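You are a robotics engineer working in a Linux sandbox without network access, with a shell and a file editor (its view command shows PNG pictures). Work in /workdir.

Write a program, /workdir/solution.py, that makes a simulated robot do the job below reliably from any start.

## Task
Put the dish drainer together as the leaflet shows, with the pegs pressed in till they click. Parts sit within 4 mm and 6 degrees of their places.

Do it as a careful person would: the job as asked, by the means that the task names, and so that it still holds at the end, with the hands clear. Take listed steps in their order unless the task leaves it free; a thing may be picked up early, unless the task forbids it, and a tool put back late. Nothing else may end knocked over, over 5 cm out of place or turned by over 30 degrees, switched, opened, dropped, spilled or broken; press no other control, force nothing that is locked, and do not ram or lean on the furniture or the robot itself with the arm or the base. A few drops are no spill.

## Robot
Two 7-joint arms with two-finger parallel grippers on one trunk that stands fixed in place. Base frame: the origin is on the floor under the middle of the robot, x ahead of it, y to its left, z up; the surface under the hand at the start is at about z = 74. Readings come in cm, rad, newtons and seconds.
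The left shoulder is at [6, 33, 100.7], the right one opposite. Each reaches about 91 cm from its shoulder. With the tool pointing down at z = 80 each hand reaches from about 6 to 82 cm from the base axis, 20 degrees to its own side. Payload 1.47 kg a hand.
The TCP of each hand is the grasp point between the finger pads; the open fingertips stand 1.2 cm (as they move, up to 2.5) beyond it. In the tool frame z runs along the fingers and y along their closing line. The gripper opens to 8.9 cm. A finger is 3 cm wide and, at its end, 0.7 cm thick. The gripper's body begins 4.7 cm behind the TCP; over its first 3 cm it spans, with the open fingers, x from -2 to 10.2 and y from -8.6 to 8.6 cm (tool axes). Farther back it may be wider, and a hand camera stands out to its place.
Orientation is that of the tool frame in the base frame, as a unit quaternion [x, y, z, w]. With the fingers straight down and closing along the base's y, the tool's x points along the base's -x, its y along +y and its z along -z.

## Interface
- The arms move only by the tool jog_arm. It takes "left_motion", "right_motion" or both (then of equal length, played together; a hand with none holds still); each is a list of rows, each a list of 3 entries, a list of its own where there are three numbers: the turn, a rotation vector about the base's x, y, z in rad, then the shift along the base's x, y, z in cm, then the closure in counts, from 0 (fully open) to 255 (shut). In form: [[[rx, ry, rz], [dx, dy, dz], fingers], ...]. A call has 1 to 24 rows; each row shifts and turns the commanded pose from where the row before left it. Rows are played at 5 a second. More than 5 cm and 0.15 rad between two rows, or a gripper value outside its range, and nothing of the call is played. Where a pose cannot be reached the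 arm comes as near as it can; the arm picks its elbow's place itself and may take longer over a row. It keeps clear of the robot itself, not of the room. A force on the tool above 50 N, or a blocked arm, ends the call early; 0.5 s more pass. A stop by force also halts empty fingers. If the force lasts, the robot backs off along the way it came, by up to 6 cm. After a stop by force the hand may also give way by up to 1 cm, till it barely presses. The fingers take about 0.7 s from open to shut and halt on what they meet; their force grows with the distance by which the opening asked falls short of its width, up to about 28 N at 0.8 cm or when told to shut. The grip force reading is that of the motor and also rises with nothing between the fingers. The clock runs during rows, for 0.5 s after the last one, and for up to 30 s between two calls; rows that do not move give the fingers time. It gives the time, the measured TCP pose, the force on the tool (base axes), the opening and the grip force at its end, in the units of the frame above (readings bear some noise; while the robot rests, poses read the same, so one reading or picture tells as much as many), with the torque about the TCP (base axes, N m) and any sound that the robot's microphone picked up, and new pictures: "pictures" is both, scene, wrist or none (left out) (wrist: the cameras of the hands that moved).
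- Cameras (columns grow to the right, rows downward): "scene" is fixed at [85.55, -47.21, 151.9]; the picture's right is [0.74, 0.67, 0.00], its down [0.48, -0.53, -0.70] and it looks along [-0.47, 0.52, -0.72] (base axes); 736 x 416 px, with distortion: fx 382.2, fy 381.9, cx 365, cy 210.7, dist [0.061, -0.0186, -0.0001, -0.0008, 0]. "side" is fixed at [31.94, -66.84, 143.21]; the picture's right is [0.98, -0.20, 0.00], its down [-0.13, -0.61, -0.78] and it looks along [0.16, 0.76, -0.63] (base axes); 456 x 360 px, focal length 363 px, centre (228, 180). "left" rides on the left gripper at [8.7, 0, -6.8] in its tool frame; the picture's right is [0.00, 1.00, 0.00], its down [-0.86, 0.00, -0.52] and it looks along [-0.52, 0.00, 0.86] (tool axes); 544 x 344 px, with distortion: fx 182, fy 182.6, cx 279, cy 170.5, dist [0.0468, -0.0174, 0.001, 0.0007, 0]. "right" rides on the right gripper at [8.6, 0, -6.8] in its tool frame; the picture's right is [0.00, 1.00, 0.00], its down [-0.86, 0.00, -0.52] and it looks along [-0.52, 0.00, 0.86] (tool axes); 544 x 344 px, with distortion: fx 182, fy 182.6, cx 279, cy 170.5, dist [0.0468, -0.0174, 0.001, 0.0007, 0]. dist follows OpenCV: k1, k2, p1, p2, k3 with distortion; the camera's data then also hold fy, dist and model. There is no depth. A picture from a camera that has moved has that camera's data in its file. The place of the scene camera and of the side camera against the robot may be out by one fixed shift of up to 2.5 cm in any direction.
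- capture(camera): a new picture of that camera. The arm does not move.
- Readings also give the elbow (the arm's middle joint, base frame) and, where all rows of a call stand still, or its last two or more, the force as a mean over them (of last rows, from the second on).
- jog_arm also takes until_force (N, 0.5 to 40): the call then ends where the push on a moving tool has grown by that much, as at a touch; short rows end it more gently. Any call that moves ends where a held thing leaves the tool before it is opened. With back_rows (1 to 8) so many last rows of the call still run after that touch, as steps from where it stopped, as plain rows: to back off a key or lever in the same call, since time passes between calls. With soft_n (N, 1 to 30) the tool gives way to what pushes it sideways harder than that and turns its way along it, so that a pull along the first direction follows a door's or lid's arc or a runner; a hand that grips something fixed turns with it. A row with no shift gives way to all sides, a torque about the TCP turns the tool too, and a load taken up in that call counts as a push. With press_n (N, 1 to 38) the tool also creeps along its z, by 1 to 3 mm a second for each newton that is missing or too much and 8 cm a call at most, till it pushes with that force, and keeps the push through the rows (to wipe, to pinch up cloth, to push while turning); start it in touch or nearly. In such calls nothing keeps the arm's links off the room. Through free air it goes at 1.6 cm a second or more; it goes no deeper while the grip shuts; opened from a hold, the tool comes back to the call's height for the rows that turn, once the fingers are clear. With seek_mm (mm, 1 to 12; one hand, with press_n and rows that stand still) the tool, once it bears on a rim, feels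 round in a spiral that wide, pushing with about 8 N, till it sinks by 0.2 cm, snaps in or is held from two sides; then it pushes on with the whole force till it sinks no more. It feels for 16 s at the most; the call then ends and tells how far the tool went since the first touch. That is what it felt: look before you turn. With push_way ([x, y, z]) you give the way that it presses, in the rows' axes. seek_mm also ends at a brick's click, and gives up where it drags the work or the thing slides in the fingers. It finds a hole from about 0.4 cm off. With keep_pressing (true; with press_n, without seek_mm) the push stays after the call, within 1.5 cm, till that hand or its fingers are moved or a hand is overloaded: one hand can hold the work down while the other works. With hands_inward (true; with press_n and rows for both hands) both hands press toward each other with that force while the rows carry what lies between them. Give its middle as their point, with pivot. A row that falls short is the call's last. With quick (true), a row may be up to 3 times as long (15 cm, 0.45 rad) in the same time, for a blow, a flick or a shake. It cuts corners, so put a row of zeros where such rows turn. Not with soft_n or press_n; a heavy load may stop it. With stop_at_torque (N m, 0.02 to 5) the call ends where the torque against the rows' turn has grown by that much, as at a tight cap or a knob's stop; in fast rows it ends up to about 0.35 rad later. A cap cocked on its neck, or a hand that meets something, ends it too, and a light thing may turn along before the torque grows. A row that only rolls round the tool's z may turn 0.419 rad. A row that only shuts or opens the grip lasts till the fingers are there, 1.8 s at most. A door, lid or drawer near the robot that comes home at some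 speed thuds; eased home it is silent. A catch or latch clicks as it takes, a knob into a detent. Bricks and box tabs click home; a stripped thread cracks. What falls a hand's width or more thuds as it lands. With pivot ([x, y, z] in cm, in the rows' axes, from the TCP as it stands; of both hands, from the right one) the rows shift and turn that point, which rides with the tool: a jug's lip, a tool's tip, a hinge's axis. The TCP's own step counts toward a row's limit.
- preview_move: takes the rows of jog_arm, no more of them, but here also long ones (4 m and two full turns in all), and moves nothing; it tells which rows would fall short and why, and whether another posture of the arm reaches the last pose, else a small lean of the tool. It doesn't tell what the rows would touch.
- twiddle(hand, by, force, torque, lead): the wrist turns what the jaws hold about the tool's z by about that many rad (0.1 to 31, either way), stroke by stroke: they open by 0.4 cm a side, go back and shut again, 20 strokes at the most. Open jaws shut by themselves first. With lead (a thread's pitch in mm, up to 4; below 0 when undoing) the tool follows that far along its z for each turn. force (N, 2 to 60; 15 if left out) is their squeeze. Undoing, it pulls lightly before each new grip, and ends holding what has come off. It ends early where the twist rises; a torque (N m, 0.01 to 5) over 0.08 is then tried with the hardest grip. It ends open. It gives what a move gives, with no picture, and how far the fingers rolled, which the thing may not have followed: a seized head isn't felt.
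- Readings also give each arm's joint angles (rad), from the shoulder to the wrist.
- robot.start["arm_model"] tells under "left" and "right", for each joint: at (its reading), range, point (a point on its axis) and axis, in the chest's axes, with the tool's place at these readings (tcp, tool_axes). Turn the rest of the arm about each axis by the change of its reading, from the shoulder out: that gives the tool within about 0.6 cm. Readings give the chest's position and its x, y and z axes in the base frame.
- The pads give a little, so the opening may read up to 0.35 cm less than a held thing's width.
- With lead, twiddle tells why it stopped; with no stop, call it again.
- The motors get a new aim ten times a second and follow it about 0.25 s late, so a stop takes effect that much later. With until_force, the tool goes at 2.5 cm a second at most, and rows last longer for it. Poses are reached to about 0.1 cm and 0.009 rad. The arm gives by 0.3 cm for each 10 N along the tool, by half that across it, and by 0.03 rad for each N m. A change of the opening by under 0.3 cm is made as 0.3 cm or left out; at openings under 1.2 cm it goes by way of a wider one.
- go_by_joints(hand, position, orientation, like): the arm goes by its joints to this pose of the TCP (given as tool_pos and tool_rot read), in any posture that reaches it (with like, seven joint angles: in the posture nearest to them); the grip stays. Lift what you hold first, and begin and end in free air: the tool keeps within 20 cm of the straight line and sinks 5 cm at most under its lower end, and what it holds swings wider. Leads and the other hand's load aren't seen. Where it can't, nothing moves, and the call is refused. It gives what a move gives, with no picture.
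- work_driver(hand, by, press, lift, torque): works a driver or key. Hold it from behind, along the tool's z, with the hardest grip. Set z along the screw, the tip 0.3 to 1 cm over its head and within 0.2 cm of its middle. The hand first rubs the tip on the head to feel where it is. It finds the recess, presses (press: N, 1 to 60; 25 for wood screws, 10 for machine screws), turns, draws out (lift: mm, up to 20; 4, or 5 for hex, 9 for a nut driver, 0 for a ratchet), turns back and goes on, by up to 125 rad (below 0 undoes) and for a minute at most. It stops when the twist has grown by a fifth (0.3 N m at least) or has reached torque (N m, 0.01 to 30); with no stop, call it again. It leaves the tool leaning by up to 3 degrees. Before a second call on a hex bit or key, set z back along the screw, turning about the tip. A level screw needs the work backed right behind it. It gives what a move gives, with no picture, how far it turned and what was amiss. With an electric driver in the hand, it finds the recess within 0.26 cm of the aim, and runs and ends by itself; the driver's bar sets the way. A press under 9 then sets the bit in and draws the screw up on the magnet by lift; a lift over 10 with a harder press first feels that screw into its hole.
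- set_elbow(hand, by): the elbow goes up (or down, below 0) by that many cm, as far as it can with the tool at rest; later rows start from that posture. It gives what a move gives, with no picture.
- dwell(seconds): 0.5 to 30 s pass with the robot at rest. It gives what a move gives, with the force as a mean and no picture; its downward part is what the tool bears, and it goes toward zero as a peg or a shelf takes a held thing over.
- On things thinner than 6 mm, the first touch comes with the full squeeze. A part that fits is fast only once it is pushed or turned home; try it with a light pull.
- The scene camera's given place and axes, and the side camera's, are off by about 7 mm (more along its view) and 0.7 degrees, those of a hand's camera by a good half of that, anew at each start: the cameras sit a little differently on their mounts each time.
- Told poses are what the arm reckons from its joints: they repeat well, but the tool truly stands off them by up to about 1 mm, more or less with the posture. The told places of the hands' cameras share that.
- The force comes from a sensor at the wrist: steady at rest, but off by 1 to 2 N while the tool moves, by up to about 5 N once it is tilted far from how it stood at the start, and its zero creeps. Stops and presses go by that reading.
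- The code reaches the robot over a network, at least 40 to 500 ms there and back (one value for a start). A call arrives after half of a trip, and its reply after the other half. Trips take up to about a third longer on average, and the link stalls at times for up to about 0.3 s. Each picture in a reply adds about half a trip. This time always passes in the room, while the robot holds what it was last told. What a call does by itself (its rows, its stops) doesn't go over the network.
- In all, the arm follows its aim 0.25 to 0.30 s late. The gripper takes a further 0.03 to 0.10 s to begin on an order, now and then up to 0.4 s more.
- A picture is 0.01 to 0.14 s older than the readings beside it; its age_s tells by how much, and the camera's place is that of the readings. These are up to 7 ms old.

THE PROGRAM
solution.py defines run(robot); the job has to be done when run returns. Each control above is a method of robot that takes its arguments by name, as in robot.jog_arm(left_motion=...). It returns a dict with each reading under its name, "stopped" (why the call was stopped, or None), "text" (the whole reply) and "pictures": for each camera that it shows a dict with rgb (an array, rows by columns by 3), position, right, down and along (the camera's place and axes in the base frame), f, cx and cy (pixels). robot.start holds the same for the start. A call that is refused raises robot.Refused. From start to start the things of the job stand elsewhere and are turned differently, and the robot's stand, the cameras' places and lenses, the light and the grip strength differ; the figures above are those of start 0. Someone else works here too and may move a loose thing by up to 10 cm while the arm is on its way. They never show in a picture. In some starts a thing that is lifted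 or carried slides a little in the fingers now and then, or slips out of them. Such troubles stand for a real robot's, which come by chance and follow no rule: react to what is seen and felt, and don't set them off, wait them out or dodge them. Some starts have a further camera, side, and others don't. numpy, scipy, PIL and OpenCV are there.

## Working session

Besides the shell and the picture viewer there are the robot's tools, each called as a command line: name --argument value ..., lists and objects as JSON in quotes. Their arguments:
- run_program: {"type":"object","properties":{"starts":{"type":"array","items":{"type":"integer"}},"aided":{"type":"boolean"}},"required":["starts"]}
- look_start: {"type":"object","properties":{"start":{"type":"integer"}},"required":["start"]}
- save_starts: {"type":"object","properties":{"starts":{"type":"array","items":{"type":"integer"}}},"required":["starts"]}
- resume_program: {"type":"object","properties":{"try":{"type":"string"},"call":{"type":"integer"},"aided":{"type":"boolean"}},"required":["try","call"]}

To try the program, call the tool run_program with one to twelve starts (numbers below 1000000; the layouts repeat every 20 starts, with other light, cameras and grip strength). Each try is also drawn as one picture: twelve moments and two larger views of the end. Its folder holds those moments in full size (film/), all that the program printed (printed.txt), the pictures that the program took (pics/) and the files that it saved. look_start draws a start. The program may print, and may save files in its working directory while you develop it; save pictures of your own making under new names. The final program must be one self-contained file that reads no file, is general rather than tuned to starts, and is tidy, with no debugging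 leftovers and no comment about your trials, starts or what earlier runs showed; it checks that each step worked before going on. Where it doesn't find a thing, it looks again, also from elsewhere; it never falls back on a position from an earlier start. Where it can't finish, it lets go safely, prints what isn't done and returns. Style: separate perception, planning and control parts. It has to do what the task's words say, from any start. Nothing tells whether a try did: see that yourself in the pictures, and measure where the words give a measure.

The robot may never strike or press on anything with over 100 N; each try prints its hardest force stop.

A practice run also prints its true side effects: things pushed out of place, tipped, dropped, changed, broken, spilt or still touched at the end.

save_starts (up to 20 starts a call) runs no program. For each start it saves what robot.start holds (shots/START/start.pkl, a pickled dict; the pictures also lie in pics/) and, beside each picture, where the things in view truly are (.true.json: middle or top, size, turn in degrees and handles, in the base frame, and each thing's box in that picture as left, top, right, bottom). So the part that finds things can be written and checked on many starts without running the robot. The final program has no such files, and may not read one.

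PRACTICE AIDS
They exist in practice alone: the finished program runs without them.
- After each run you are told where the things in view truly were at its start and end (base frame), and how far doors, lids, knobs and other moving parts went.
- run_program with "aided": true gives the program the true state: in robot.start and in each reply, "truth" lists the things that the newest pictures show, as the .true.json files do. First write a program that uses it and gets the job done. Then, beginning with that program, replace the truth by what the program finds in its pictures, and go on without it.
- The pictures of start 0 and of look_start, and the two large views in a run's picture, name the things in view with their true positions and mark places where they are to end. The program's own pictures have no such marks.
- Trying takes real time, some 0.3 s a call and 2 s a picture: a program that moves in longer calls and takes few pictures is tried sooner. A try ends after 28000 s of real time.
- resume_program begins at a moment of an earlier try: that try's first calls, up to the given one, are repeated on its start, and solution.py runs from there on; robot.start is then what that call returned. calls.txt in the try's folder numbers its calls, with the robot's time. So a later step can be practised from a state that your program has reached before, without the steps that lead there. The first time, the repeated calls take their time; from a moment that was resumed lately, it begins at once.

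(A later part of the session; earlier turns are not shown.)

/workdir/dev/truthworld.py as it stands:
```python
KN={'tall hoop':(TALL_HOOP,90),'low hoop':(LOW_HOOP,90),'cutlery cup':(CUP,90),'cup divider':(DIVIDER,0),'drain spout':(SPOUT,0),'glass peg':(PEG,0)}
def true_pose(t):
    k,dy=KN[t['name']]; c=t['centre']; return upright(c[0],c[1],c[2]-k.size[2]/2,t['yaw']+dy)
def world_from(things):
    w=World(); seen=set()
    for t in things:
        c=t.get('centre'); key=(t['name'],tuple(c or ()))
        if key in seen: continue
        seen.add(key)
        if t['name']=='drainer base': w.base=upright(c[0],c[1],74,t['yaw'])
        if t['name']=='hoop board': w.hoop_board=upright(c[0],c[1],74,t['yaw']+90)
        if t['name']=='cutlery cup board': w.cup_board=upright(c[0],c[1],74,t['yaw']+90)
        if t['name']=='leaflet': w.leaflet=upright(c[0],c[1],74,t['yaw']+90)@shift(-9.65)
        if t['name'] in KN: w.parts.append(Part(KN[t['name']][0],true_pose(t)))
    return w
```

run_program --starts '[2,3,5,7]' --aided true

```text
start 2: the program ran to its end; ended at 892 s after 512 calls; force stops 0; side effects: none; picture: runs/008_start2/film.png
truly, at the start (base frame, cm): drainer base middle [46.2, -8.8, 75.6], turned -104.0 degrees; tall hoop middle [58.0, 35.3, 79.8], turned -87.0 degrees; tall hoop middle [58.7, 20.3, 79.8], turned -87.0 degrees; tall hoop middle [43.2, 27.1, 79.8], turned -87.0 degrees; tall hoop middle [43.6, 19.6, 79.8], turned -87.0 degrees; low hoop middle [58.4, 27.8, 78.1], turned -87.0 degrees; low hoop middle [42.8, 34.5, 78.1], turned -87.0 degrees; cutlery cup middle [32.3, -42.2, 79.6], turned 100.0 degrees; cup divider middle [35.1, -49.5, 80.5], turned -88.0 degrees; drain spout middle [49.6, -32.8, 76.0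], turned -67.0 degrees; glass peg middle [55.5, -35.1, 80.8], turned 92.0 degrees; glass peg middle [55.8, -41.6, 80.8], turned 92.0 degrees; glass peg middle [56.1, -48.1, 80.8], turned 92.0 degrees; hoop board middle [50.8, 27.4, 75.6], turned -87.0 degrees; cutlery cup board middle [44.8, -43.6, 75.7], turned -88.0 degrees; leaflet middle [77.2, -16.6, 87.3], turned -97.0 degrees
truly, at the end (base frame, cm): drainer base middle [46.2, -8.8, 75.6], turned -104.0 degrees; tall hoop middle [49.7, -6.9, 79.8], turned -104.0 degrees; tall hoop middle [50.6, -3.4, 79.8], turned -104.0 degrees; tall hoop middle [51.5, 0.1, 79.8], turned -104.0 degrees; tall hoop middle [52.5, 3.8, 79.8], turned -104.0 degrees; low hoop middle [48.0, -13.9, 78.1], turned -105.0 degrees; low hoop middle [48.9, -10.4, 78.1], turned -104.0 degrees; cutlery cup middle [47.5, -20.6, 79.6], turned 76.0 degrees; cup divider middle [47.5, -20.5, 80.9], turned 75.0 degrees; drain spout middle [35.8, -25.9, 75.1], turned -96.0 degrees; glass peg middle [41.8, 4.2, 81.0], turned 45.0 degrees; glass peg middle [39.7, -4.0, 81.0], turned 46.0 degrees; glass peg middle [37.6, -12.2, 81.0], turned 45.0 degrees; cutlery cup board middle [44.8, -43.6, 75.7], turned -88.0 degrees
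  0.   -0.05] 0.01 [0.   0.04 0.02 0.05] T d=[ 0.02 -0.16] yaw=-0.0
 held near 1.25 prior T d=[-0.17 -0.1  -0.02] yaw=0.0 tilt=0/0.4 | 39/45 [-0.04 -0.    0.02] [0.1 0.3] | 42/45 [0.09 0.   0.22] [0.1 1.1]
 in [0 0] [ 0.05 -0.01  1.07] F [0.4 0.5 0.4] call 473
 in push [0.08 0.02 0.49] F [ 1.2  1.1 -0.4] call 474
 in 8 [0.07 0.02 0.5 ] F [1.3 1.1 0.1] call 475
 in 12 [0.06 0.03 0.39] F [1.  1.2 0.7] call 476
  HEARD snap call 477 near
 in 16 [0.09 0.05 0.02] F [1.1 0.7 0.8] call 477
 out out 40 46 [-0.03  0.05  0.  ] T d=[ 0.11 -0.07 -0.  ] yaw=0.0 tilt=1/0.5
== 10peg_ right cost 0.0 lean 0 t 826.3 call 481
 part pre 46 46 [ 0.07 -0.04 -0.  ] T d=[-0.13 -0.12  0.  ] yaw=0.0 tilt=0/0.4
 part at 117 118 [ 0.02 -0.03  0.  ] T d=[-0.15 -0.08 -0.  ] yaw=0.0 tilt=0/0.5
 grip 1.25 23.2 [0.2 0.6 0. ]
 held lift 1.25 prior T d=[-0.05 -0.09 -0.01] yaw=0.0 tilt=1/0.5 | 43/46 [ 0.08 -0.   -0.01] [-0.1 -0.6] | 44/47 [ 0.15 -0.    0.05] [-0.1 -0.3]
 base 37 42 [-0.02 -0.   -0.01] -0.06 [0.   0.07 0.03 0.06] T d=[ 0.02 -0.18] yaw=0.0
 held hover 1.25 prior T d=[-0.1  -0.07 -0.08] yaw=0.0 tilt=1/0.5 | 28/48 [-0.03 -0.05  0.02] [-0.   0.2] | 29/48 [ 0.09 -0.04  0.18] [-0.1  1. ]
 base 60 71 [-0.01 -0.02 -0.04] 0.0 [0.   0.06 0.02 0.05] T d=[ 0.04 -0.19] yaw=0.0
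 held near 1.25 prior T d=[-0.1  -0.02 -0.02] yaw=0.0 tilt=1/0.2 | 43/46 [-0.03  0.07  0.04] [ 0.1 -0. ] | 42/46 [-0.    0.07  0.08] [0.1 0.1]
 in [0 0] [-0.    0.05  1.31] F [ 0.1  0.5 -0.2] call 496
 in push [0.06 0.07 0.53] F [0.4 0.7 0. ] call 497
 in 8 [0.05 0.06 0.53] F [0.2 0.5 0.6] call 498
 in 12 [0.04 0.11 0.43] F [0.1 0.5 0.6] call 499
  HEARD snap call 500 near
 in 16 [0.08 0.08 0.06] F [0.1 0.2 0.7] call 500
 out out 44 47 [-0.07  0.07  0.  ] T d=[ 0.13 -0.1  -0.01] yaw=0.0 tilt=2/0.9
END t 891.8 calls 512 pics 127

start 3: the program ran to its end; ended at 672 s after 394 calls; force stops 0; side effects: none; picture: runs/008_start3/film.png
truly, at the start (base frame, cm): drainer base middle [48.8, -8.8, 75.6], turned 88.0 degrees; tall hoop middle [59.9, 32.5, 79.8], turned -94.0 degrees; tall hoop middle [59.0, 17.5, 79.8], turned -94.0 degrees; tall hoop middle [44.3, 25.9, 79.8], turned -94.0 degrees; tall hoop middle [43.8, 18.5, 79.8], turned -94.0 degrees; low hoop middle [59.5, 25.0, 78.1], turned -94.0 degrees; low hoop middle [44.8, 33.4, 78.1], turned -94.0 degrees; cutlery cup middle [38.1, -32.6, 79.6], turned -156.0 degrees; cup divider middle [40.8, -46.5, 80.5], turned -93.0 degrees; drain spout middle [53.6, -49.1, 76.0], turned -119.0 degrees; glass peg middle [62.4, -34.1, 80.8], turned 87.0 degrees; glass peg middle [62.1, -40.6, 80.8], turned 87.0 degrees; glass peg middle [61.8, -47.1, 80.8], turned 87.0 degrees; hoop board middle [51.9, 25.5, 75.6], turned -94.0 degrees; pepperoni pizza slice middle [56.5, -75.0, 76.0], turned -87.0 degrees; leaflet middle [80.8, -8.3, 87.3], turned -88.0 degrees
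truly, at the end (base frame, cm): drainer base middle [48.8, -8.8, 75.6], turned 88.0 degrees; tall hoop middle [45.7, -11.3, 79.8], turned -93.0 degrees; tall hoop middle [45.5, -15.0, 79.8], turned -93.0 degrees; tall hoop middle [45.4, -18.6, 79.8], turned -93.0 degrees; tall hoop middle [45.3, -22.2, 79.8], turned -93.0 degrees; low hoop middle [46.0, -4.1, 78.1], turned -92.0 degrees; low hoop middle [45.9, -7.8, 78.1], turned -92.0 degrees; cutlery cup middle [45.0, 2.7, 79.6], turned -92.0 degrees; cup divider middle [44.9, 2.8, 80.9], turned 88.0 degrees; drain spout middle [55.0, 8.9, 75.9], turned 88.0 degrees; glass peg middle [55.7, -20.6, 81.0], turned 177.0 degrees; glass peg middle [56.1, -12.0, 81.0], turned 179.0 degrees; glass peg middle [56.4, -3.6, 81.0], turned 178.0 degrees; cutlery cup board middle [51.0, -41.5, 75.7], turned -93.0 degrees
2 0.04] T d=[-0.03 -0.11] yaw=0.5
 held near 1.24 prior T d=[-0.19  0.03  0.01] yaw=0.0 tilt=0/0.3 | 42/45 [-0.02 -0.03  0.03] [ 0.  -0.1] | 39/43 [-0.07 -0.03  0.02] [ 0.  -0.6]
 in [0 0] [0.02 0.01 1.08] F [-0.1  0.1  0.4] call 355
 in push [ 0.09 -0.08  0.5 ] F [-0.1  0.   0.3] call 356
 in 8 [ 0.1  -0.09  0.5 ] F [-0.5  0.2  0.5] call 357
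 in 12 [ 0.13 -0.11  0.43] F [-0.8  0.1  0.9] call 358
  HEARD snap call 359 near
 in 16 [ 0.12 -0.09  0.02] F [-0.6  0.6  0.9] call 359
 out out 41 44 [ 0.05 -0.1  -0.  ] T d=[-0.05  0.17  0.  ] yaw=0.0 tilt=1/0.8
== 11peg_ right cost 0.0 lean 0 t 612.0 call 363
 part pre 42 44 [0.02 0.05 0.  ] T d=[-0.01 -0.08 -0.  ] yaw=0.0 tilt=0/0.1
 part at 114 115 [ 0.04 -0.    0.  ] T d=[-0.05 -0.08 -0.  ] yaw=0.0 tilt=0/0.2
 grip 1.24 28.0 [0.4 0.3 0.1]
 held lift 1.24 prior T d=[-0.15  0.    0.01] yaw=0.0 tilt=1/0.2 | 43/45 [ 0.04 -0.   -0.  ] [-0.1 -0.3] | 43/45 [ 0.15 -0.    0.12] [-0.1  0.4]
 base 34 34 [-0.02  0.02  0.01] 0.15 [0.01 0.07 0.04 0.06] T d=[-0.01 -0.09] yaw=0.3
 held hover 1.24 prior T d=[-0.17 -0.02 -0.03] yaw=0.0 tilt=1/0.3 | 48/49 [-0.01 -0.1   0.04] [-0.2 -0.3] | 47/48 [ 0.08 -0.1   0.15] [-0.2  0.2]
 base 68 70 [-0.01 -0.02 -0.01] -0.03 [0.   0.02 0.03 0.05] T d=[-0.03 -0.08] yaw=0.3
 held near 1.24 prior T d=[-0.15  0.1  -0.02] yaw=0.0 tilt=1/0.0 | 47/51 [ 0.03 -0.02 -0.01] [-0.1 -0.1] | 46/50 [ 0.03 -0.02 -0.02] [-0.1 -0.1]
 in [0 0] [0.04 0.02 1.02] F [0.2 0.5 0.4] call 379
 in push [ 0.12 -0.12  0.49] F [0.9 1.1 0.1] call 380
 in 8 [ 0.08 -0.09  0.49] F [0.6 0.7 0.8] call 381
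 in 12 [ 0.07 -0.15  0.4 ] F [0.4 0.5 0.3] call 382
  HEARD snap call 383 near
 in 16 [ 0.01 -0.11  0.01] F [0.4 0.2 0.6] call 383
 out out 40 44 [ 0.02 -0.04 -0.  ] T d=[-0.09  0.15  0.  ] yaw=0.0 tilt=1/0.4
END t 672.3 calls 394 pics 126

start 5: the program ran to its end; ended at 611 s after 417 calls; force stops 0; side effects: none; picture: runs/008_start5/film.png
truly, at the start (base frame, cm): drainer base middle [38.5, 0.8, 75.6], turned -91.0 degrees; tall hoop middle [51.5, 40.2, 79.8], turned -85.0 degrees; tall hoop middle [52.7, 25.3, 79.8], turned -85.0 degrees; tall hoop middle [37.0, 31.5, 79.8], turned -85.0 degrees; tall hoop middle [37.6, 24.1, 79.8], turned -85.0 degrees; low hoop middle [52.1, 32.8, 78.1], turned -85.0 degrees; low hoop middle [36.3, 39.0, 78.1], turned -85.0 degrees; cutlery cup middle [52.0, -51.2, 79.5], turned -58.0 degrees; cup divider middle [30.0, -45.4, 80.5], turned -86.0 degrees; drain spout middle [29.6, -34.0, 76.0], turned 11.0 degrees; glass peg middle [49.9, -30.3, 80.8], turned 94.0 degrees; glass peg middle [50.4, -36.8, 80.8], turned 94.0 degrees; glass peg middle [50.9, -43.3, 80.8], turned 94.0 degrees; leaflet middle [67.7, -9.0, 87.3], turned -92.0 degrees; hoop board middle [44.5, 32.1, 75.6], turned -85.0 degrees; cutlery cup board middle [39.6, -39.1, 75.7], turned -86.0 degrees
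truly, at the end (base frame, cm): drainer base middle [38.5, 0.7, 75.6], turned -91.0 degrees; tall hoop middle [44.6, 10.1, 76.4], turned -14.0 degrees; tall hoop middle [41.7, 10.6, 79.8], turned -92.0 degrees; tall hoop middle [42.9, 16.7, 77.5], turned -91.0 degrees; tall hoop middle [37.4, 21.4, 79.8], turned -84.0 degrees; low hoop middle [51.9, 30.8, 78.1], turned -84.0 degrees; low hoop middle [41.1, 2.4, 76.3], turned 179.0 degrees; cutlery cup middle [42.4, -10.6, 79.6], turned -91.0 degrees; cup divider middle [42.4, -10.5, 80.9], turned 89.0 degrees; drain spout middle [32.6, -17.1, 75.9], turned -91.0 degrees; glass peg middle [31.3, 12.4, 81.0], turned 59.0 degrees; glass peg middle [31.1, 3.9, 81.0], turned 59.0 degrees; glass peg middle [31.0, -4.6, 81.0], turned 59.0 degrees; cutlery cup board middle [39.5, -39.1, 75.7], turned -86.0 degrees; pepperoni pizza slice middle [46.5, -70.0, 76.0], turned -87.0 degrees; hoop board middle [44.4, 30.0, 75.6], turned -84.0 degrees
01 -0.   -0.01] 0.04 [0.   0.02 0.01 0.04] T d=[ 0.06 -0.02] yaw=0.1
 held near 1.23 prior T d=[-0.07  0.03 -0.04] yaw=0.0 tilt=1/0.1 | 40/43 [-0.04  0.05  0.02] [0.1 0.2] | 41/43 [0.03 0.05 0.12] [0.1 0.7]
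 in [0 0] [0.02 0.06 1.03] F [0.6 0.6 0. ] call 369
 in push [-0.06  0.11  0.5 ] F [0.  0.7 0.2] call 370
 in 8 [-0.05  0.11  0.48] F [ 0.7  0.7 -0.4] call 371
 in 12 [-0.06  0.12  0.41] F [0.5 0.9 0.5] call 372
  HEARD snap call 373 near
 in 16 [ 0.02  0.11 -0.03] F [1.5 0.9 0.1] call 373
 out out 41 44 [-0.03  0.02 -0.  ] T d=[0.07 0.06 0.  ] yaw=0.0 tilt=1/0.5
== 9peg_ right cost 0.0 lean 0 t 550.0 call 377
 part pre 43 44 [ 0.05 -0.02 -0.  ] T d=[ 0.   -0.01  0.  ] yaw=0.0 tilt=0/0.4
 part at 114 115 [ 0.02 -0.01  0.01] T d=[-0.02  0.01 -0.01] yaw=0.0 tilt=0/0.4
 grip 1.23 28.4 [ 0.2  0.2 -0.2]
 held lift 1.23 prior T d=[ 0.04  0.03 -0.07] yaw=0.0 tilt=1/0.2 | 43/44 [ 0.08  0.   -0.03] [ 0.1 -0.4] | 44/44 [ 0.19 -0.    0.09] [0.1 0.2]
 base 39 44 [-0.02  0.03 -0.02] -0.04 [0.   0.02 0.02 0.05] T d=[ 0.03 -0.04] yaw=0.1
 held hover 1.23 prior T d=[-0.05 -0.01 -0.04] yaw=0.0 tilt=1/0.2 | 33/44 [ 0.03  0.01 -0.02] [ 0.1 -0.1] | 31/44 [0.2  0.02 0.17] [0.1 1. ]
 base 75 81 [ 0.02 -0.   -0.01] 0.04 [0.   0.02 0.01 0.03] T d=[ 0.04 -0.02] yaw=0.1
 held near 1.23 prior T d=[-0.07  0.    0.02] yaw=0.0 tilt=1/0.0 | 39/43 [-0.02  0.02  0.02] [ 0.1 -0. ] | 40/44 [0.03 0.01 0.08] [0.1 0.3]
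 in [0 0] [0.04 0.06 1.  ] F [0.  0.3 0.3] call 398
 in push [0.06 0.18 0.45] F [ 0.2  0.2 -0.5] call 399
 in 8 [0.05 0.14 0.45] F [0.5 0.4 0.2] call 400
 in 12 [0.07 0.16 0.37] F [ 1.3  0.5 -0.3] call 401
  HEARD snap call 402 near
 in 16 [ 0.04  0.15 -0.03] F [1.1 0.1 0.6] call 402
 out out 39 44 [ 0.02  0.07 -0.  ] T d=[0.06 0.02 0.  ] yaw=0.0 tilt=1/0.4
END t 611.2 calls 417 pics 121

start 7: the program ran to its end; ended at 788 s after 475 calls; force stops 0; side effects: none; picture: runs/008_start7/film.png
truly, at the start (base frame, cm): drainer base middle [47.1, 9.9, 75.6], turned 162.0 degrees; tall hoop middle [53.9, 51.5, 79.8], turned -103.0 degrees; tall hoop middle [50.4, 36.9, 79.8], turned -103.0 degrees; tall hoop middle [37.4, 47.7, 79.8], turned -103.0 degrees; tall hoop middle [35.6, 40.4, 79.8], turned -103.0 degrees; low hoop middle [52.1, 44.2, 78.1], turned -103.0 degrees; low hoop middle [39.1, 55.0, 78.1], turned -103.0 degrees; cutlery cup middle [56.1, -32.6, 79.6], turned 89.0 degrees; cup divider middle [37.5, -29.2, 80.5], turned -83.0 degrees; drain spout middle [39.0, -9.3, 75.1], turned -2.0 degrees; glass peg middle [56.8, -13.4, 80.8], turned 97.0 degrees; glass peg middle [57.6, -19.8, 80.8], turned 97.0 degrees; glass peg middle [58.3, -26.3, 80.8], turned 97.0 degrees; hoop board middle [44.8, 45.9, 75.6], turned -103.0 degrees; cutlery cup board middle [46.8, -22.6, 75.7], turned -83.0 degrees; leaflet middle [77.7, 7.4, 87.3], turned -89.0 degrees
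truly, at the end (base frame, cm): drainer base middle [47.1, 9.9, 75.6], turned 162.0 degrees; tall hoop middle [48.7, 6.2, 79.8], turned -18.0 degrees; tall hoop middle [52.1, 5.1, 79.8], turned -18.0 degrees; tall hoop middle [55.6, 3.9, 79.8], turned 162.0 degrees; tall hoop middle [59.0, 2.8, 79.8], turned 162.0 degrees; low hoop middle [45.3, 7.3, 78.1], turned 162.0 degrees; low hoop middle [41.9, 8.4, 78.1], turned 162.0 degrees; cutlery cup middle [35.1, 9.4, 79.6], turned 162.0 degrees; cup divider middle [35.2, 9.4, 80.9], turned 162.0 degrees; drain spout middle [31.8, 20.7, 75.9], turned 162.0 degrees; glass peg middle [60.4, 13.5, 81.0], turned 132.0 degrees; glass peg middle [52.2, 16.1, 81.0], turned 73.0 degrees; glass peg middle [44.2, 18.7, 81.0], turned 41.0 degrees; hoop board middle [44.8, 45.9, 75.6], turned -103.0 degrees; pepperoni pizza slice middle [51.5, -55.0, 76.0], turned -87.0 degrees
 [-0.04  0.    0.02] [0.1 0.1] | 47/50 [ 0.06 -0.06  0.19] [0.7 1.1]
 in [0 0] [0.01 0.   1.35] F [ 0.2 -0.1  0. ] call 430
 in push [0.01 0.09 1.29] F [ 0.1 -0.5  0. ] call 431
 in [0.14 0.  ] [-0.06  0.    1.28] F [0.3 0.  0. ] call 437
 in push [-0.08 -0.    0.52] F [ 1.1  0.3 -0.1] call 438
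 in 8 [-0.07 -0.01  0.51] F [0.6 0.3 0.2] call 439
 in 12 [-0.04  0.03  0.44] F [1.3 0.7 0.1] call 440
  HEARD snap call 441 near
 in 16 [-0.04  0.04  0.01] F [1.1 0.2 0.6] call 441
 out out 42 44 [-0.04  0.02  0.  ] T d=[ 0.09  0.01 -0.  ] yaw=0.0 tilt=1/0.5
== 11peg_ right cost 0.0 lean 0 t 727.8 call 445
 part pre 44 44 [ 0.04  0.02 -0.  ] T d=[0.1  0.02 0.  ] yaw=0.0 tilt=0/0.3
 part at 115 115 [ 0.02 -0.02  0.  ] T d=[ 0.08  0.04 -0.  ] yaw=0.0 tilt=0/0.2
 grip 1.26 27.9 [ 0.2 -0.1 -0.1]
 held lift 1.26 prior T d=[0.07 0.07 0.05] yaw=0.0 tilt=0/0.2 | 47/47 [0.06 0.03 0.02] [ 0.1 -0.7] | 46/46 [0.14 0.03 0.11] [ 0.1 -0.4]
 base 35 35 [-0.01 -0.01 -0.02] -0.06 [0.01 0.08 0.03 0.06] T d=[ 0.09 -0.02] yaw=-0.0
 held hover 1.26 prior T d=[ 0.01  0.01 -0.06] yaw=0.0 tilt=1/0.0 | 48/51 [ 0.03 -0.12 -0.03] [-0.1  0.1] | 48/51 [ 0.08 -0.12  0.01] [-0.1  0.4]
 base 57 57 [-0.02  0.01 -0.05] -0.04 [0.   0.07 0.02 0.04] T d=[ 0.08 -0.  ] yaw=0.0
 held near 1.26 prior T d=[-0.06  0.09 -0.02] yaw=0.0 tilt=1/0.1 | 45/48 [-0.01  0.02  0.01] [0.1 0. ] | 44/48 [0.15 0.01 0.2 ] [0.1 1.1]
 in [0 0] [-0.01 -0.04  1.27] F [ 0.4 -0.1 -0.4] call 458
 in push [-0.03  0.05  0.5 ] F [0.  0.  0.5] call 459
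 in 8 [-0.04  0.04  0.48] F [ 0.9  0.5 -0.4] call 460
 in 12 [-0.06  0.06  0.39] F [ 1.1  0.3 -0.2] call 461
  HEARD snap call 462 near
 in 16 [-0.01  0.08 -0.03] F [ 0.1 -0.7  0.3] call 462
 out out 43 45 [-0.05  0.03  0.  ] T d=[ 0.12  0.03 -0.  ] yaw=0.0 tilt=1/0.5
END t 788.2 calls 475 pics 132
```

```bash
cd /workdir; for d in runs/00[89]* runs/01*; do echo $d; grep -v "^$" $d/printed.txt | grep "STOP\|TRUTH\|END\|^the \|^no \|Error\|WORLD\|HEARD\|calib" | cut -c1-250; done
```

```text
runs/008_start2
calib 92 0.143 [ 0.01  0.   -0.   -0.26 -0.25  0.12 -0.    0.   -0.01 -0.06 -0.03 -0.7 ] [0.   0.   0.   0.03 0.04 0.02] 0.02
calib 92 0.119 [ 0.01  0.    0.   -0.32  0.65 -0.59 -0.    0.   -0.   -0.05  0.    0.59] [0.   0.   0.   0.03 0.04 0.02] 0.022
WORLD t 164.8 12 base T d=[-0.09 -0.08] yaw=0.1
the spout doesn't go into its place
TRUTH [('drain spout', [35.8, -25.9, 75.1], -96.0, 0, [5.4, 4.8, 2.2])] T d=[ 0.04 -0.15] yaw=-0.0
no spout was found
TRUTH [('drain spout', [35.8, -25.9, 75.1], -96.0, 0, [5.4, 4.8, 2.2])] T d=[ 0.04 -0.15] yaw=-0.0
  HEARD snap call 448 near
  HEARD snap call 477 near
  HEARD snap call 500 near
END t 891.8 calls 512 pics 127
runs/008_start3
calib 91 0.123 [ 0.    0.    0.   -0.11  0.5  -0.23 -0.   -0.    0.    0.07 -0.02  0.53] [0.   0.   0.   0.03 0.04 0.02] 0.021
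calib 96 0.147 [ 0.01 -0.   -0.01 -0.16 -0.08  0.03 -0.   -0.    0.01  0.01 -0.04 -0.31] [0.   0.   0.   0.03 0.04 0.02] 0.021
WORLD t 149.8 12 base T d=[-0.04 -0.08] yaw=0.3
  HEARD snap call 330 near
  HEARD snap call 359 near
  HEARD snap call 383 near
END t 672.3 calls 394 pics 126
runs/008_start5
calib 96 0.156 [-0.   -0.    0.    0.06  0.46 -0.23  0.   -0.   -0.    0.05  0.01  0.66] [0.   0.   0.   0.03 0.04 0.02] 0.021
calib 96 0.155 [ 0.   -0.    0.    0.03 -0.25 -0.17 -0.    0.   -0.   -0.08  0.09 -0.34] [0.   0.   0.   0.02 0.03 0.02] 0.02
WORLD t 149.2 12 base T d=[0.04 0.03] yaw=0.2
  STOP 132 stopped in row 5 (left hand): the held thing left the tool; the commanded pose is now the measured one
the tall hoop slipped out of the fingers
TRUTH [('tall hoop', [37.4, 24.3, 79.8], -85.0, 4, [0.6, 11.7, 9.8])] T d=[0.04 0.03] yaw=0.2
no tall hoop was found
TRUTH [('tall hoop', [44.7, 10.1, 76.4], -14.0, 90, [0.6, 11.7, 9.8]), ('tall hoop', [42.5, 18.1, 77.1], -91.0, 75, [0.6, 11.7, 9.8]), ('tall hoop', [37.2, 23.8, 79.8], -85.0, 4, [0.6, 11.7, 9.8])] T d=[0.04 0.03] yaw=0.1
no tall hoop was found
TRUTH [('tall hoop', [44.7, 10.1, 76.4], -14.0, 90, [0.6, 11.7, 9.8]), ('tall hoop', [42.5, 18.1, 77.1], -91.0, 75, [0.6, 11.7, 9.8]), ('tall hoop', [37.2, 23.8, 79.8], -85.0, 4, [0.6, 11.7, 9.8])] T d=[0.04 0.03] yaw=0.1
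the low hoop isn't where it was
TRUTH [('tall hoop', [44.6, 10.1, 76.4], -14.0, 90, [0.6, 11.7, 9.8]), ('tall hoop', [42.9, 16.7, 77.5], -91.0, 69, [0.6, 11.7, 9.8]), ('tall hoop', [37.4, 21.4, 79.8], -84.0, 4, [0.6, 11.7, 9.8]), ('low hoop', [51.9, 30.8, 78.1], -84.0, 0, [0.6, 8.3
the low hoop isn't where it was
TRUTH [('tall hoop', [44.6, 10.1, 76.4], -14.0, 90, [0.6, 11.7, 9.8]), ('tall hoop', [42.9, 16.7, 77.5], -91.0, 69, [0.6, 11.7, 9.8]), ('tall hoop', [37.4, 21.4, 79.8], -84.0, 4, [0.6, 11.7, 9.8]), ('low hoop', [51.9, 30.8, 78.1], -84.0, 0, [0.6, 8.3
  HEARD snap call 345 near
  HEARD snap call 373 near
  HEARD snap call 402 near
END t 611.2 calls 417 pics 121
runs/008_start7
calib 96 0.111 [ 0.01  0.    0.    0.41  0.08 -0.4   0.   -0.    0.01 -0.22 -0.09 -0.24] [0.   0.   0.   0.03 0.04 0.02] 0.023
calib 100 0.133 [-0.01  0.   -0.   -0.13  0.18 -0.23 -0.   -0.   -0.    0.03 -0.    0.43] [0.   0.   0.   0.03 0.04 0.02] 0.021
WORLD t 162.0 12 base T d=[ 0.06 -0.12] yaw=-0.1
the fingers missed the spout
TRUTH [('drain spout', [39.8, -9.1, 75.1], -2.0, 0, [5.4, 4.8, 2.2])] T d=[ 0.06 -0.12] yaw=-0.1
  HEARD snap call 406 near
  HEARD snap call 441 near
  HEARD snap call 462 near
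END t 788.2 calls 475 pics 132
runs/01*grep: runs/01*/printed.txt: No such file or directory
```

```bash
cd /workdir; ls; wc -l src/*.py dev/*.py; cat build.sh; ls runs
```

```text
build.sh
dev
pics
runs
shots
solution.py
src
start0
tr.py
   104 src/a_geom.py
   215 src/b_kit.py
   527 src/c_perception.py
   338 src/d_plan.py
   105 src/e_control.py
   292 src/f_job.py
    44 dev/ba0.py
     5 dev/callno.py
    53 dev/hooks.py
    98 dev/lib0.py
    84 dev/mech.py
    14 dev/mont.py
    28 dev/off.py
    14 dev/probe.py
    26 dev/rect.py
    11 dev/sh.py
    25 dev/t1.py
    23 dev/t2.py
    16 dev/t3.py
    22 dev/t4.py
    18 dev/t5.py
    14 dev/t6.py
     8 dev/t7.py
    10 dev/t8.py
    34 dev/t9.py
    15 dev/truthworld.py
  2143 total
#!/bin/bash
cd /workdir
if [ "$1" = final ]; then cat src/*.py | grep -v '#DBG' > solution.py; else cat src/*.py dev/truthworld.py dev/hooks.py > solution.py; fi
python3 -c "import solution" && wc -l solution.py
002_start0
003_start0
004_start0
005_start0
006_start0
007_start0
008_start2
008_start3
008_start5
008_start7
```

```bash
cd /workdir; cat src/a_geom.py src/b_kit.py
```

```text
"""Assembles the dish drainer in the leaflet's order: spout, tall hoops, low hoops, cup, divider, pegs.

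Sections: geometry, the kit and the gripper (models), perception, planning, control, the job.
Lengths are in cm. A pose is a 4 x 4 matrix in the robot's base frame.
"""
import copy
import itertools
import math
from dataclasses import dataclass, field

import cv2
import numpy as np
from scipy import ndimage
from scipy.optimize import least_squares
from scipy.spatial.transform import Rotation


# ======================================================================================== geometry

UP = np.array([0.0, 0.0, 1.0])
inv = np.linalg.inv
norm = np.linalg.norm


def rotation(vector):
    return cv2.Rodrigues(np.asarray(vector, float))[0]


def rotvec(matrix):
    return Rotation.from_matrix(matrix[:3, :3]).as_rotvec()


def frame(matrix=np.eye(3), origin=(0, 0, 0)):
    pose = np.eye(4)
    pose[:3, :3], pose[:3, 3] = matrix, origin
    return pose


def shift(x=0.0, y=0.0, z=0.0):
    return frame(origin=(x, y, z))


def turn(axis, degrees):
    return frame(rotation(np.eye(3)["xyz".index(axis)] * math.radians(degrees)))


def upright(x, y, z, yaw):
    return shift(x, y, z) @ turn("z", yaw)


def nudge(six):
    """The small pose change given by a rotation vector and a shift."""
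    return frame(rotation(six[:3]), six[3:])


def carry(pose, points):
    return np.asarray(points, float) @ pose[:3, :3].T + pose[:3, 3]


def raised(pose, height):
    return shift(z=height) @ pose


def yaw_of(pose):
    return math.degrees(math.atan2(pose[1, 0], pose[0, 0]))


def tilt_of(pose):
    return math.degrees(math.acos(np.clip(pose[2, 2], -1, 1)))


def angle_between(a, b):
    return math.degrees(norm(rotvec(a @ inv(b))))


def gap(a, b):
    return norm(a[:3, 3] - b[:3, 3])


def grid(*axes):
    return np.array(list(itertools.product(*axes)), float)


def span(low, high, step):
    return np.linspace(low, high, max(2, math.ceil(abs(high - low) / step) + 1))


def box_skin(xs, ys, zs, step=0.5):
    """Points on the four sides and the top of a box."""
    points = grid(span(*xs, step), span(*ys, step), span(*zs, step))
    return points[np.isin(points[:, 0], xs) | np.isin(points[:, 1], ys) | (points[:, 2] == zs[1])]


def ring(radius, z, count=16):
    a = np.arange(count) * 2 * math.pi / count
    return np.c_[radius * np.cos(a), radius * np.sin(a), np.full(count, z)]


def box_distance(points, boxes):
    """Distance of each point from the nearest of some axis-aligned boxes (rows of low and high corner)."""
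    outside = np.maximum(boxes[None, :, 0] - points[:, None], points[:, None] - boxes[None, :, 1])
    return norm(np.maximum(outside, 0), axis=2).min(axis=1)


# ========================================================================= the kit and the gripper
# A part's frame has its origin in the middle of its underside, z up, and y the way the fingers close on it.

@dataclass(eq=False)
class Kind:
    name: str
    size: tuple                 # along x, y, z
    pieces: list                # convex pieces whose union gives the outline
    cloud: np.ndarray           # surface points, for clearance
    width: float                # between the finger pads
    hold: tuple                 # the point that goes between the pads
    depths: tuple               # how far the fingertips may pass that point, best first
    turns: tuple                # turns about z that leave the part looking the same
    entry: float                # how far it sinks from first meeting its seat till it is home

    @property
    def middle(self):
        return np.array([0, 0, self.size[2] / 2])


WIRE_RADIUS = 0.3
HOOP_BEND = 2.0


def hoop_wire(half_span, height, step=0.5):
    """The centre line of a hoop, from one foot to the other."""
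    top, bend = height - WIRE_RADIUS, HOOP_BEND
    leg = [(half_span, 0, z) for z in span(0, top - bend, step)[:-1]]
    arc = [(half_span - bend + bend * math.cos(a), 0, top - bend + bend * math.sin(a))
           for a in span(0, math.pi / 2, step / bend)[:-1]]
    half = np.array(leg + arc + [(x, 0, top) for x in span(half_span - bend, 0, step)])
    return np.r_[half, half[-2::-1] * (-1, 1, 1)]


def hoop_kind(name, half_span, height):
    wire = hoop_wire(half_span, height)
    cloud = np.concatenate([wire + (0, y, z) for y, z in ((WIRE_RADIUS, 0), (-WIRE_RADIUS, 0), (0, WIRE_RADIUS))])
    return Kind(name, (2 * (half_span + WIRE_RADIUS), 0.6, height), [wire], cloud, 0.6,
                (0, 0, height - WIRE_RADIUS), (1.8, 1.4, 1.0), (0, 180), 1.9)


def prism(outline_xz, y_low, y_high):
    return np.array([(x, y, z) for x, z in outline_xz for y in (y_low, y_high)], float)


def spout_kind():
    wall = [(-2.7, 0), (2.7, 0), (2.7, 0.9), (0.2, 2.05), (-2.7, 2.05)]
    ear = [(-2.7, 0), (-2.35, 0), (-2.35, 2.05), (-2.7, 2.05)]
    pieces = [grid((-2.7, 2.7), (-1.7, 1.7), (0, 0.3)), prism(wall, 1.4, 1.7), prism(wall, -1.7, -1.4),
              prism(ear, 1.4, 2.4), prism(ear, -2.4, -1.4)]
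    cloud = np.r_[box_skin((-2.7, 2.7), (-1.7, 1.7), (0, 2.2)), box_skin((-2.7, -2.4), (-2.4, 2.4), (0, 2.2))]
    return Kind("spout", (5.4, 4.8, 2.2), pieces, cloud, 3.4, (0.3, 0, 1.3), (1.0, 0.6, 0.2), (0,), 2.3)


def cup_kind():
    corner = 0.6
    outline = np.concatenate([ring(corner, 0)[np.arange(4 * k, 4 * k + 5) % 16] + (sx * (4.5 - corner), sy * (2.8 - corner), 0)
                              for k, (sx, sy) in enumerate(((1, 1), (-1, 1), (-1, -1), (1, -1)))])
    return Kind("cup", (9.0, 5.6, 9.5), [np.r_[outline, outline + 9.45 * UP]],
                box_skin((-4.5, 4.5), (-2.8, 2.8), (0, 9.5)), 5.6, (0, 0, 7.8), (1.6, 0.8), (0, 180), 1.6)


def divider_kind():
    plate = [(-2.38, 0), (2.38, 0), (2.38, 8.9), (1.35, 9.45), (-1.35, 9.45), (-2.38, 8.9)]
    tab = [(-1.35, 8.0), (1.35, 8.0), (1.35, 10.85), (1.0, 11.15), (-1.0, 11.15), (-1.35, 10.85)]
    cloud = np.r_[box_skin((-2.4, 2.4), (-0.15, 0.15), (0, 9.0)), box_skin((-1.4, 1.4), (-0.15, 0.15), (9.0, 11.2))]
    return Kind("divider", (4.8, 0.3, 11.2), [prism(plate, -0.15, 0.15), prism(tab, -0.15, 0.15)], cloud, 0.3,
                (0, 0, 10.3), (1.3, 0.7, 0.3), (0, 180), 9.2)


def peg_kind():
    pieces = [np.r_[ring(0.3, 0), ring(0.4, 0.15), ring(0.4, 1.7)],
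              np.r_[ring(0.95, 1.6), ring(0.95, 1.85), ring(0.65, 2.3)],
              np.r_[ring(0.66, 1.7), ring(0.6, 10.8), ring(0.45, 11.2), ring(0.2, 11.4)]]
    cloud = np.concatenate([ring(0.65, z, 6) for z in span(0, 11.4, 0.6)])
    return Kind("peg", (1.9, 1.9, 11.4), pieces, cloud, 1.25, (0, 0, 9.7), (1.4,), tuple(range(0, 360, 30)), 1.6)


SPOUT, CUP, DIVIDER, PEG = spout_kind(), cup_kind(), divider_kind(), peg_kind()
TALL_HOOP, LOW_HOOP = hoop_kind("tall hoop", 5.5, 9.8), hoop_kind("low hoop", 3.8, 6.4)
HOOPS = (TALL_HOOP, LOW_HOOP)

# The drainer's base: its x points to the end with the notch and the cup's collar.
BASE_HALF = (16.0, 10.5)
BASE_FLOOR, BASE_RIM, COLLAR_TOP, BORE_TOP, SOCKET_TOP = 0.88, 3.2, 2.4, 2.6, 2.8
TALL_XS, LOW_XS, PEG_XS = (-13.5, -9.9, -6.3, -2.7), (0.9, 4.5), (-11.5, -3.0, 5.5)
HOOP_Y, PEG_Y, NOTCH_Y = 3.0, -7.47, -5.5
COLLAR = (11.2, 4.2)
BORES = np.r_[grid(TALL_XS, (HOOP_Y + 5.5, HOOP_Y - 5.5), (BORE_TOP,)),
              grid(LOW_XS, (HOOP_Y + 3.8, HOOP_Y - 3.8), (BORE_TOP,)), grid(PEG_XS, (PEG_Y,), (BORE_TOP,))]
BORE_RADII = np.array([0.36] * 12 + [0.46] * 3)

# The leaflet's steps: each part with its seat in the base's frame.
STEPS = ([(SPOUT, upright(17.9, NOTCH_Y, 1.0, 0))]
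         + [(TALL_HOOP, upright(x, HOOP_Y, BASE_FLOOR, 90)) for x in TALL_XS]
         + [(LOW_HOOP, upright(x, HOOP_Y, BASE_FLOOR, 90)) for x in LOW_XS]
         + [(CUP, upright(*COLLAR, BASE_FLOOR, 90)), (DIVIDER, upright(*COLLAR, 1.3, 0))]
         + [(PEG, upright(x, PEG_Y, 1.3, 0)) for x in PEG_XS])


def base_cloud():
    walls = box_skin((-BASE_HALF[0], BASE_HALF[0]), (-BASE_HALF[1], BASE_HALF[1]), (0, BASE_RIM), 0.6)
    walls = walls[(abs(walls[:, 0]) == BASE_HALF[0]) | (abs(walls[:, 1]) == BASE_HALF[1])]
    walls = walls[(walls[:, 0] < BASE_HALF[0]) | (abs(walls[:, 1] - NOTCH_Y) > 1.8)]
    sockets = np.concatenate([ring(0.9, SOCKET_TOP, 6) + (x, y, 0) for x, y, _ in BORES])
    return np.r_[walls, sockets]


BASE_CLOUD = base_cloud()


def rectangle_marks(centre, half, z, corner, step):
    """Rows of a point on a level rectangle's sides, away from the corners, and the outward direction there."""
    marks = []
    for axis, sign in itertools.product((0, 1), (1, -1)):
        out, along = sign * np.eye(3)[axis], np.eye(3)[1 - axis]
        marks += [((*centre, z) + half[axis] * out + t * along, out)
                  for t in span(corner - half[1 - axis], half[1 - axis] - corner, step)]
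    return np.array(marks)


# The light top faces of the rim and of the collar.
BASE_LINES = np.r_[rectangle_marks((0, 0), (15.82, 10.28), BASE_RIM + 0.05, 1.5, 1.0), rectangle_marks(COLLAR, (3.05, 4.75), COLLAR_TOP, 0.9, 1.0)]
BASE_LINES = BASE_LINES[(BASE_LINES[:, 0, 0] < 15.5) | (abs(BASE_LINES[:, 0, 1] - NOTCH_Y) > 3.2)]

# The two boards that the parts come on: x along the long side, pointing away from the robot.
BOARD_HALF, BOARD_TOP, HOLDER_TOP = (15.0, 11.5), 0.9, 3.3
BOARD_EDGES = rectangle_marks((0, 0), BOARD_HALF, BOARD_TOP, 0.8, 1.0)
HOOP_SLOTS = [upright(x, y, BOARD_TOP, 0) for x in (-7.6, 7.6) for y in (-7.5, 0, 7.5)]
DIVIDER_SLOT = upright(-9.97, -5.5, BOARD_TOP, 90)
PEG_HOLDERS = [upright(11.02, y, BOARD_TOP + 0.2, 0) for y in (8.0, 1.5, -5.0)]
HOOP_RAILS = np.concatenate([carry(slot, box_skin((-6.7, 6.7), (-0.9, 0.9), (0, 2.4), 0.7)) for slot in HOOP_SLOTS])
CUP_BOARD_HOLDERS = np.concatenate([carry(DIVIDER_SLOT, box_skin((-2.8, 2.8), (-0.7, 0.7), (0, 2.5)))]
                                   + [carry(holder, box_skin((-0.9, 0.9), (-0.9, 0.9), (0, 1.8))) for holder in PEG_HOLDERS])

# The leaflet leans back from its foot; x points away from the robot.
LEAFLET_CLOUD = np.array([(0.59 * s, y, 0.81 * s) for s in span(0, 33, 1.0) for y in span(-21.5, 21.5, 1.0)])

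LEAFLET_HEIGHT, PARTS_HEIGHT = 27.0, 12.6

FULL_OPENING = 8.9
CAMERA_IN_TOOL = np.array([8.65, 0.0, -6.8])
CAMERA_LEAN = 31.0


def fingertip(opening):
    """How far the fingertips stand beyond the TCP."""
    return math.sqrt(5.2 ** 2 - (opening / 2 - 1) ** 2) - 2.7


def gripper_boxes(opening):
    """The hand as boxes in the tool frame."""
    inner, tip = opening / 2, fingertip(opening)
    knee = np.array([inner + 1.4, tip - 4.6])
    corner = np.array([np.interp(opening, (0.7, 4.6, 8.9), values) for values in ((5.7, 7.3, 8.8), (-4.0, -5.3, -7.3))])
    side = [((-1.5, inner, tip - 1.0), (1.5, inner + 0.75, tip)), ((-1.5, inner, -5.0), (1.5, inner + 1.4, tip - 1.0))]
    for k in range(6):
        (y0, z0), y1 = knee + (corner - knee) * k / 6, knee[0] + (corner[0] - knee[0]) * (k + 1) / 6
        side.append(((-1.5, y0, -9.0), (1.5, y1, z0)))
    other = [((low[0], -high[1], low[2]), (high[0], -low[1], high[2])) for low, high in side]
    body = [((-2.4, -5.4, -8.0), (2.4, 5.4, -4.7)), ((-3.8, -5.4, -19.0), (3.8, 5.4, -8.0)),
            ((-6.2, -1.6, -13.3), (-3.0, 1.6, -7.6)), ((-5.5, -5.5, -32.0), (5.5, 5.5, -19.0)),
            ((3.5, -1.0, -13.2), (8.0, 1.0, -9.0)), ((7.0, -1.8, -10.7), (10.9, 1.8, -6.3))]
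    return np.array(side + other + body)


@dataclass(eq=False)
class Part:
    kind: Kind
    pose: np.ndarray
    seat: np.ndarray = None     # its pose in the base's frame, once it is fitted
    holder: np.ndarray = None   # where it stands on its board, for the parts that have a holder there


@dataclass
class World:
    """What is known of the work table."""
    table: float = 74.0
    unknown: float = LEAFLET_HEIGHT     # how high things that haven't been found yet may stand
    base: np.ndarray = None
    hoop_board: np.ndarray = None
    cup_board: np.ndarray = None
    leaflet: np.ndarray = None
    parts: list = field(default_factory=list)

    def move_base(self, pose):
        self.base = pose
        for part in self.parts:
            if part.seat is not None:
                part.pose = pose @ part.seat

    def loose(self, *kinds):
        return [part for part in self.parts if part.seat is None and part.kind in kinds]

    def free_bores(self):
        feet = [carry(part.seat, foot) for part in self.parts if part.seat is not None and part.kind in (PEG, *HOOPS)
                for foot in (part.kind.pieces[0][0], part.kind.pieces[0][-1])]
        return [k for k, bore in enumerate(BORES) if all(norm((foot - bore)[:2]) > 1 for foot in feet)]

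    def floor(self, points):
        """Height of the surface under each point."""
        height = np.full(len(points), self.table)
        for pose, half, top in ((self.hoop_board, BOARD_HALF, BOARD_TOP), (self.cup_board, BOARD_HALF, BOARD_TOP),
                                (self.base, BASE_HALF, BASE_FLOOR)):
            if pose is not None:
                height[np.all(abs(carry(inv(pose), points)[:, :2]) < half, axis=1)] = self.table + top
        return height

    def obstacles(self, but=(), with_base=True):
        things = [(self.hoop_board, HOOP_RAILS), (self.cup_board, CUP_BOARD_HOLDERS), (self.leaflet, LEAFLET_CLOUD),
                  (self.base if with_base else None, BASE_CLOUD)]
        things += [(part.pose, part.kind.cloud) for part in self.parts if part not in but]
        return np.concatenate([carry(pose, cloud) for pose, cloud in things if pose is not None] + [np.zeros((1, 3))])
```

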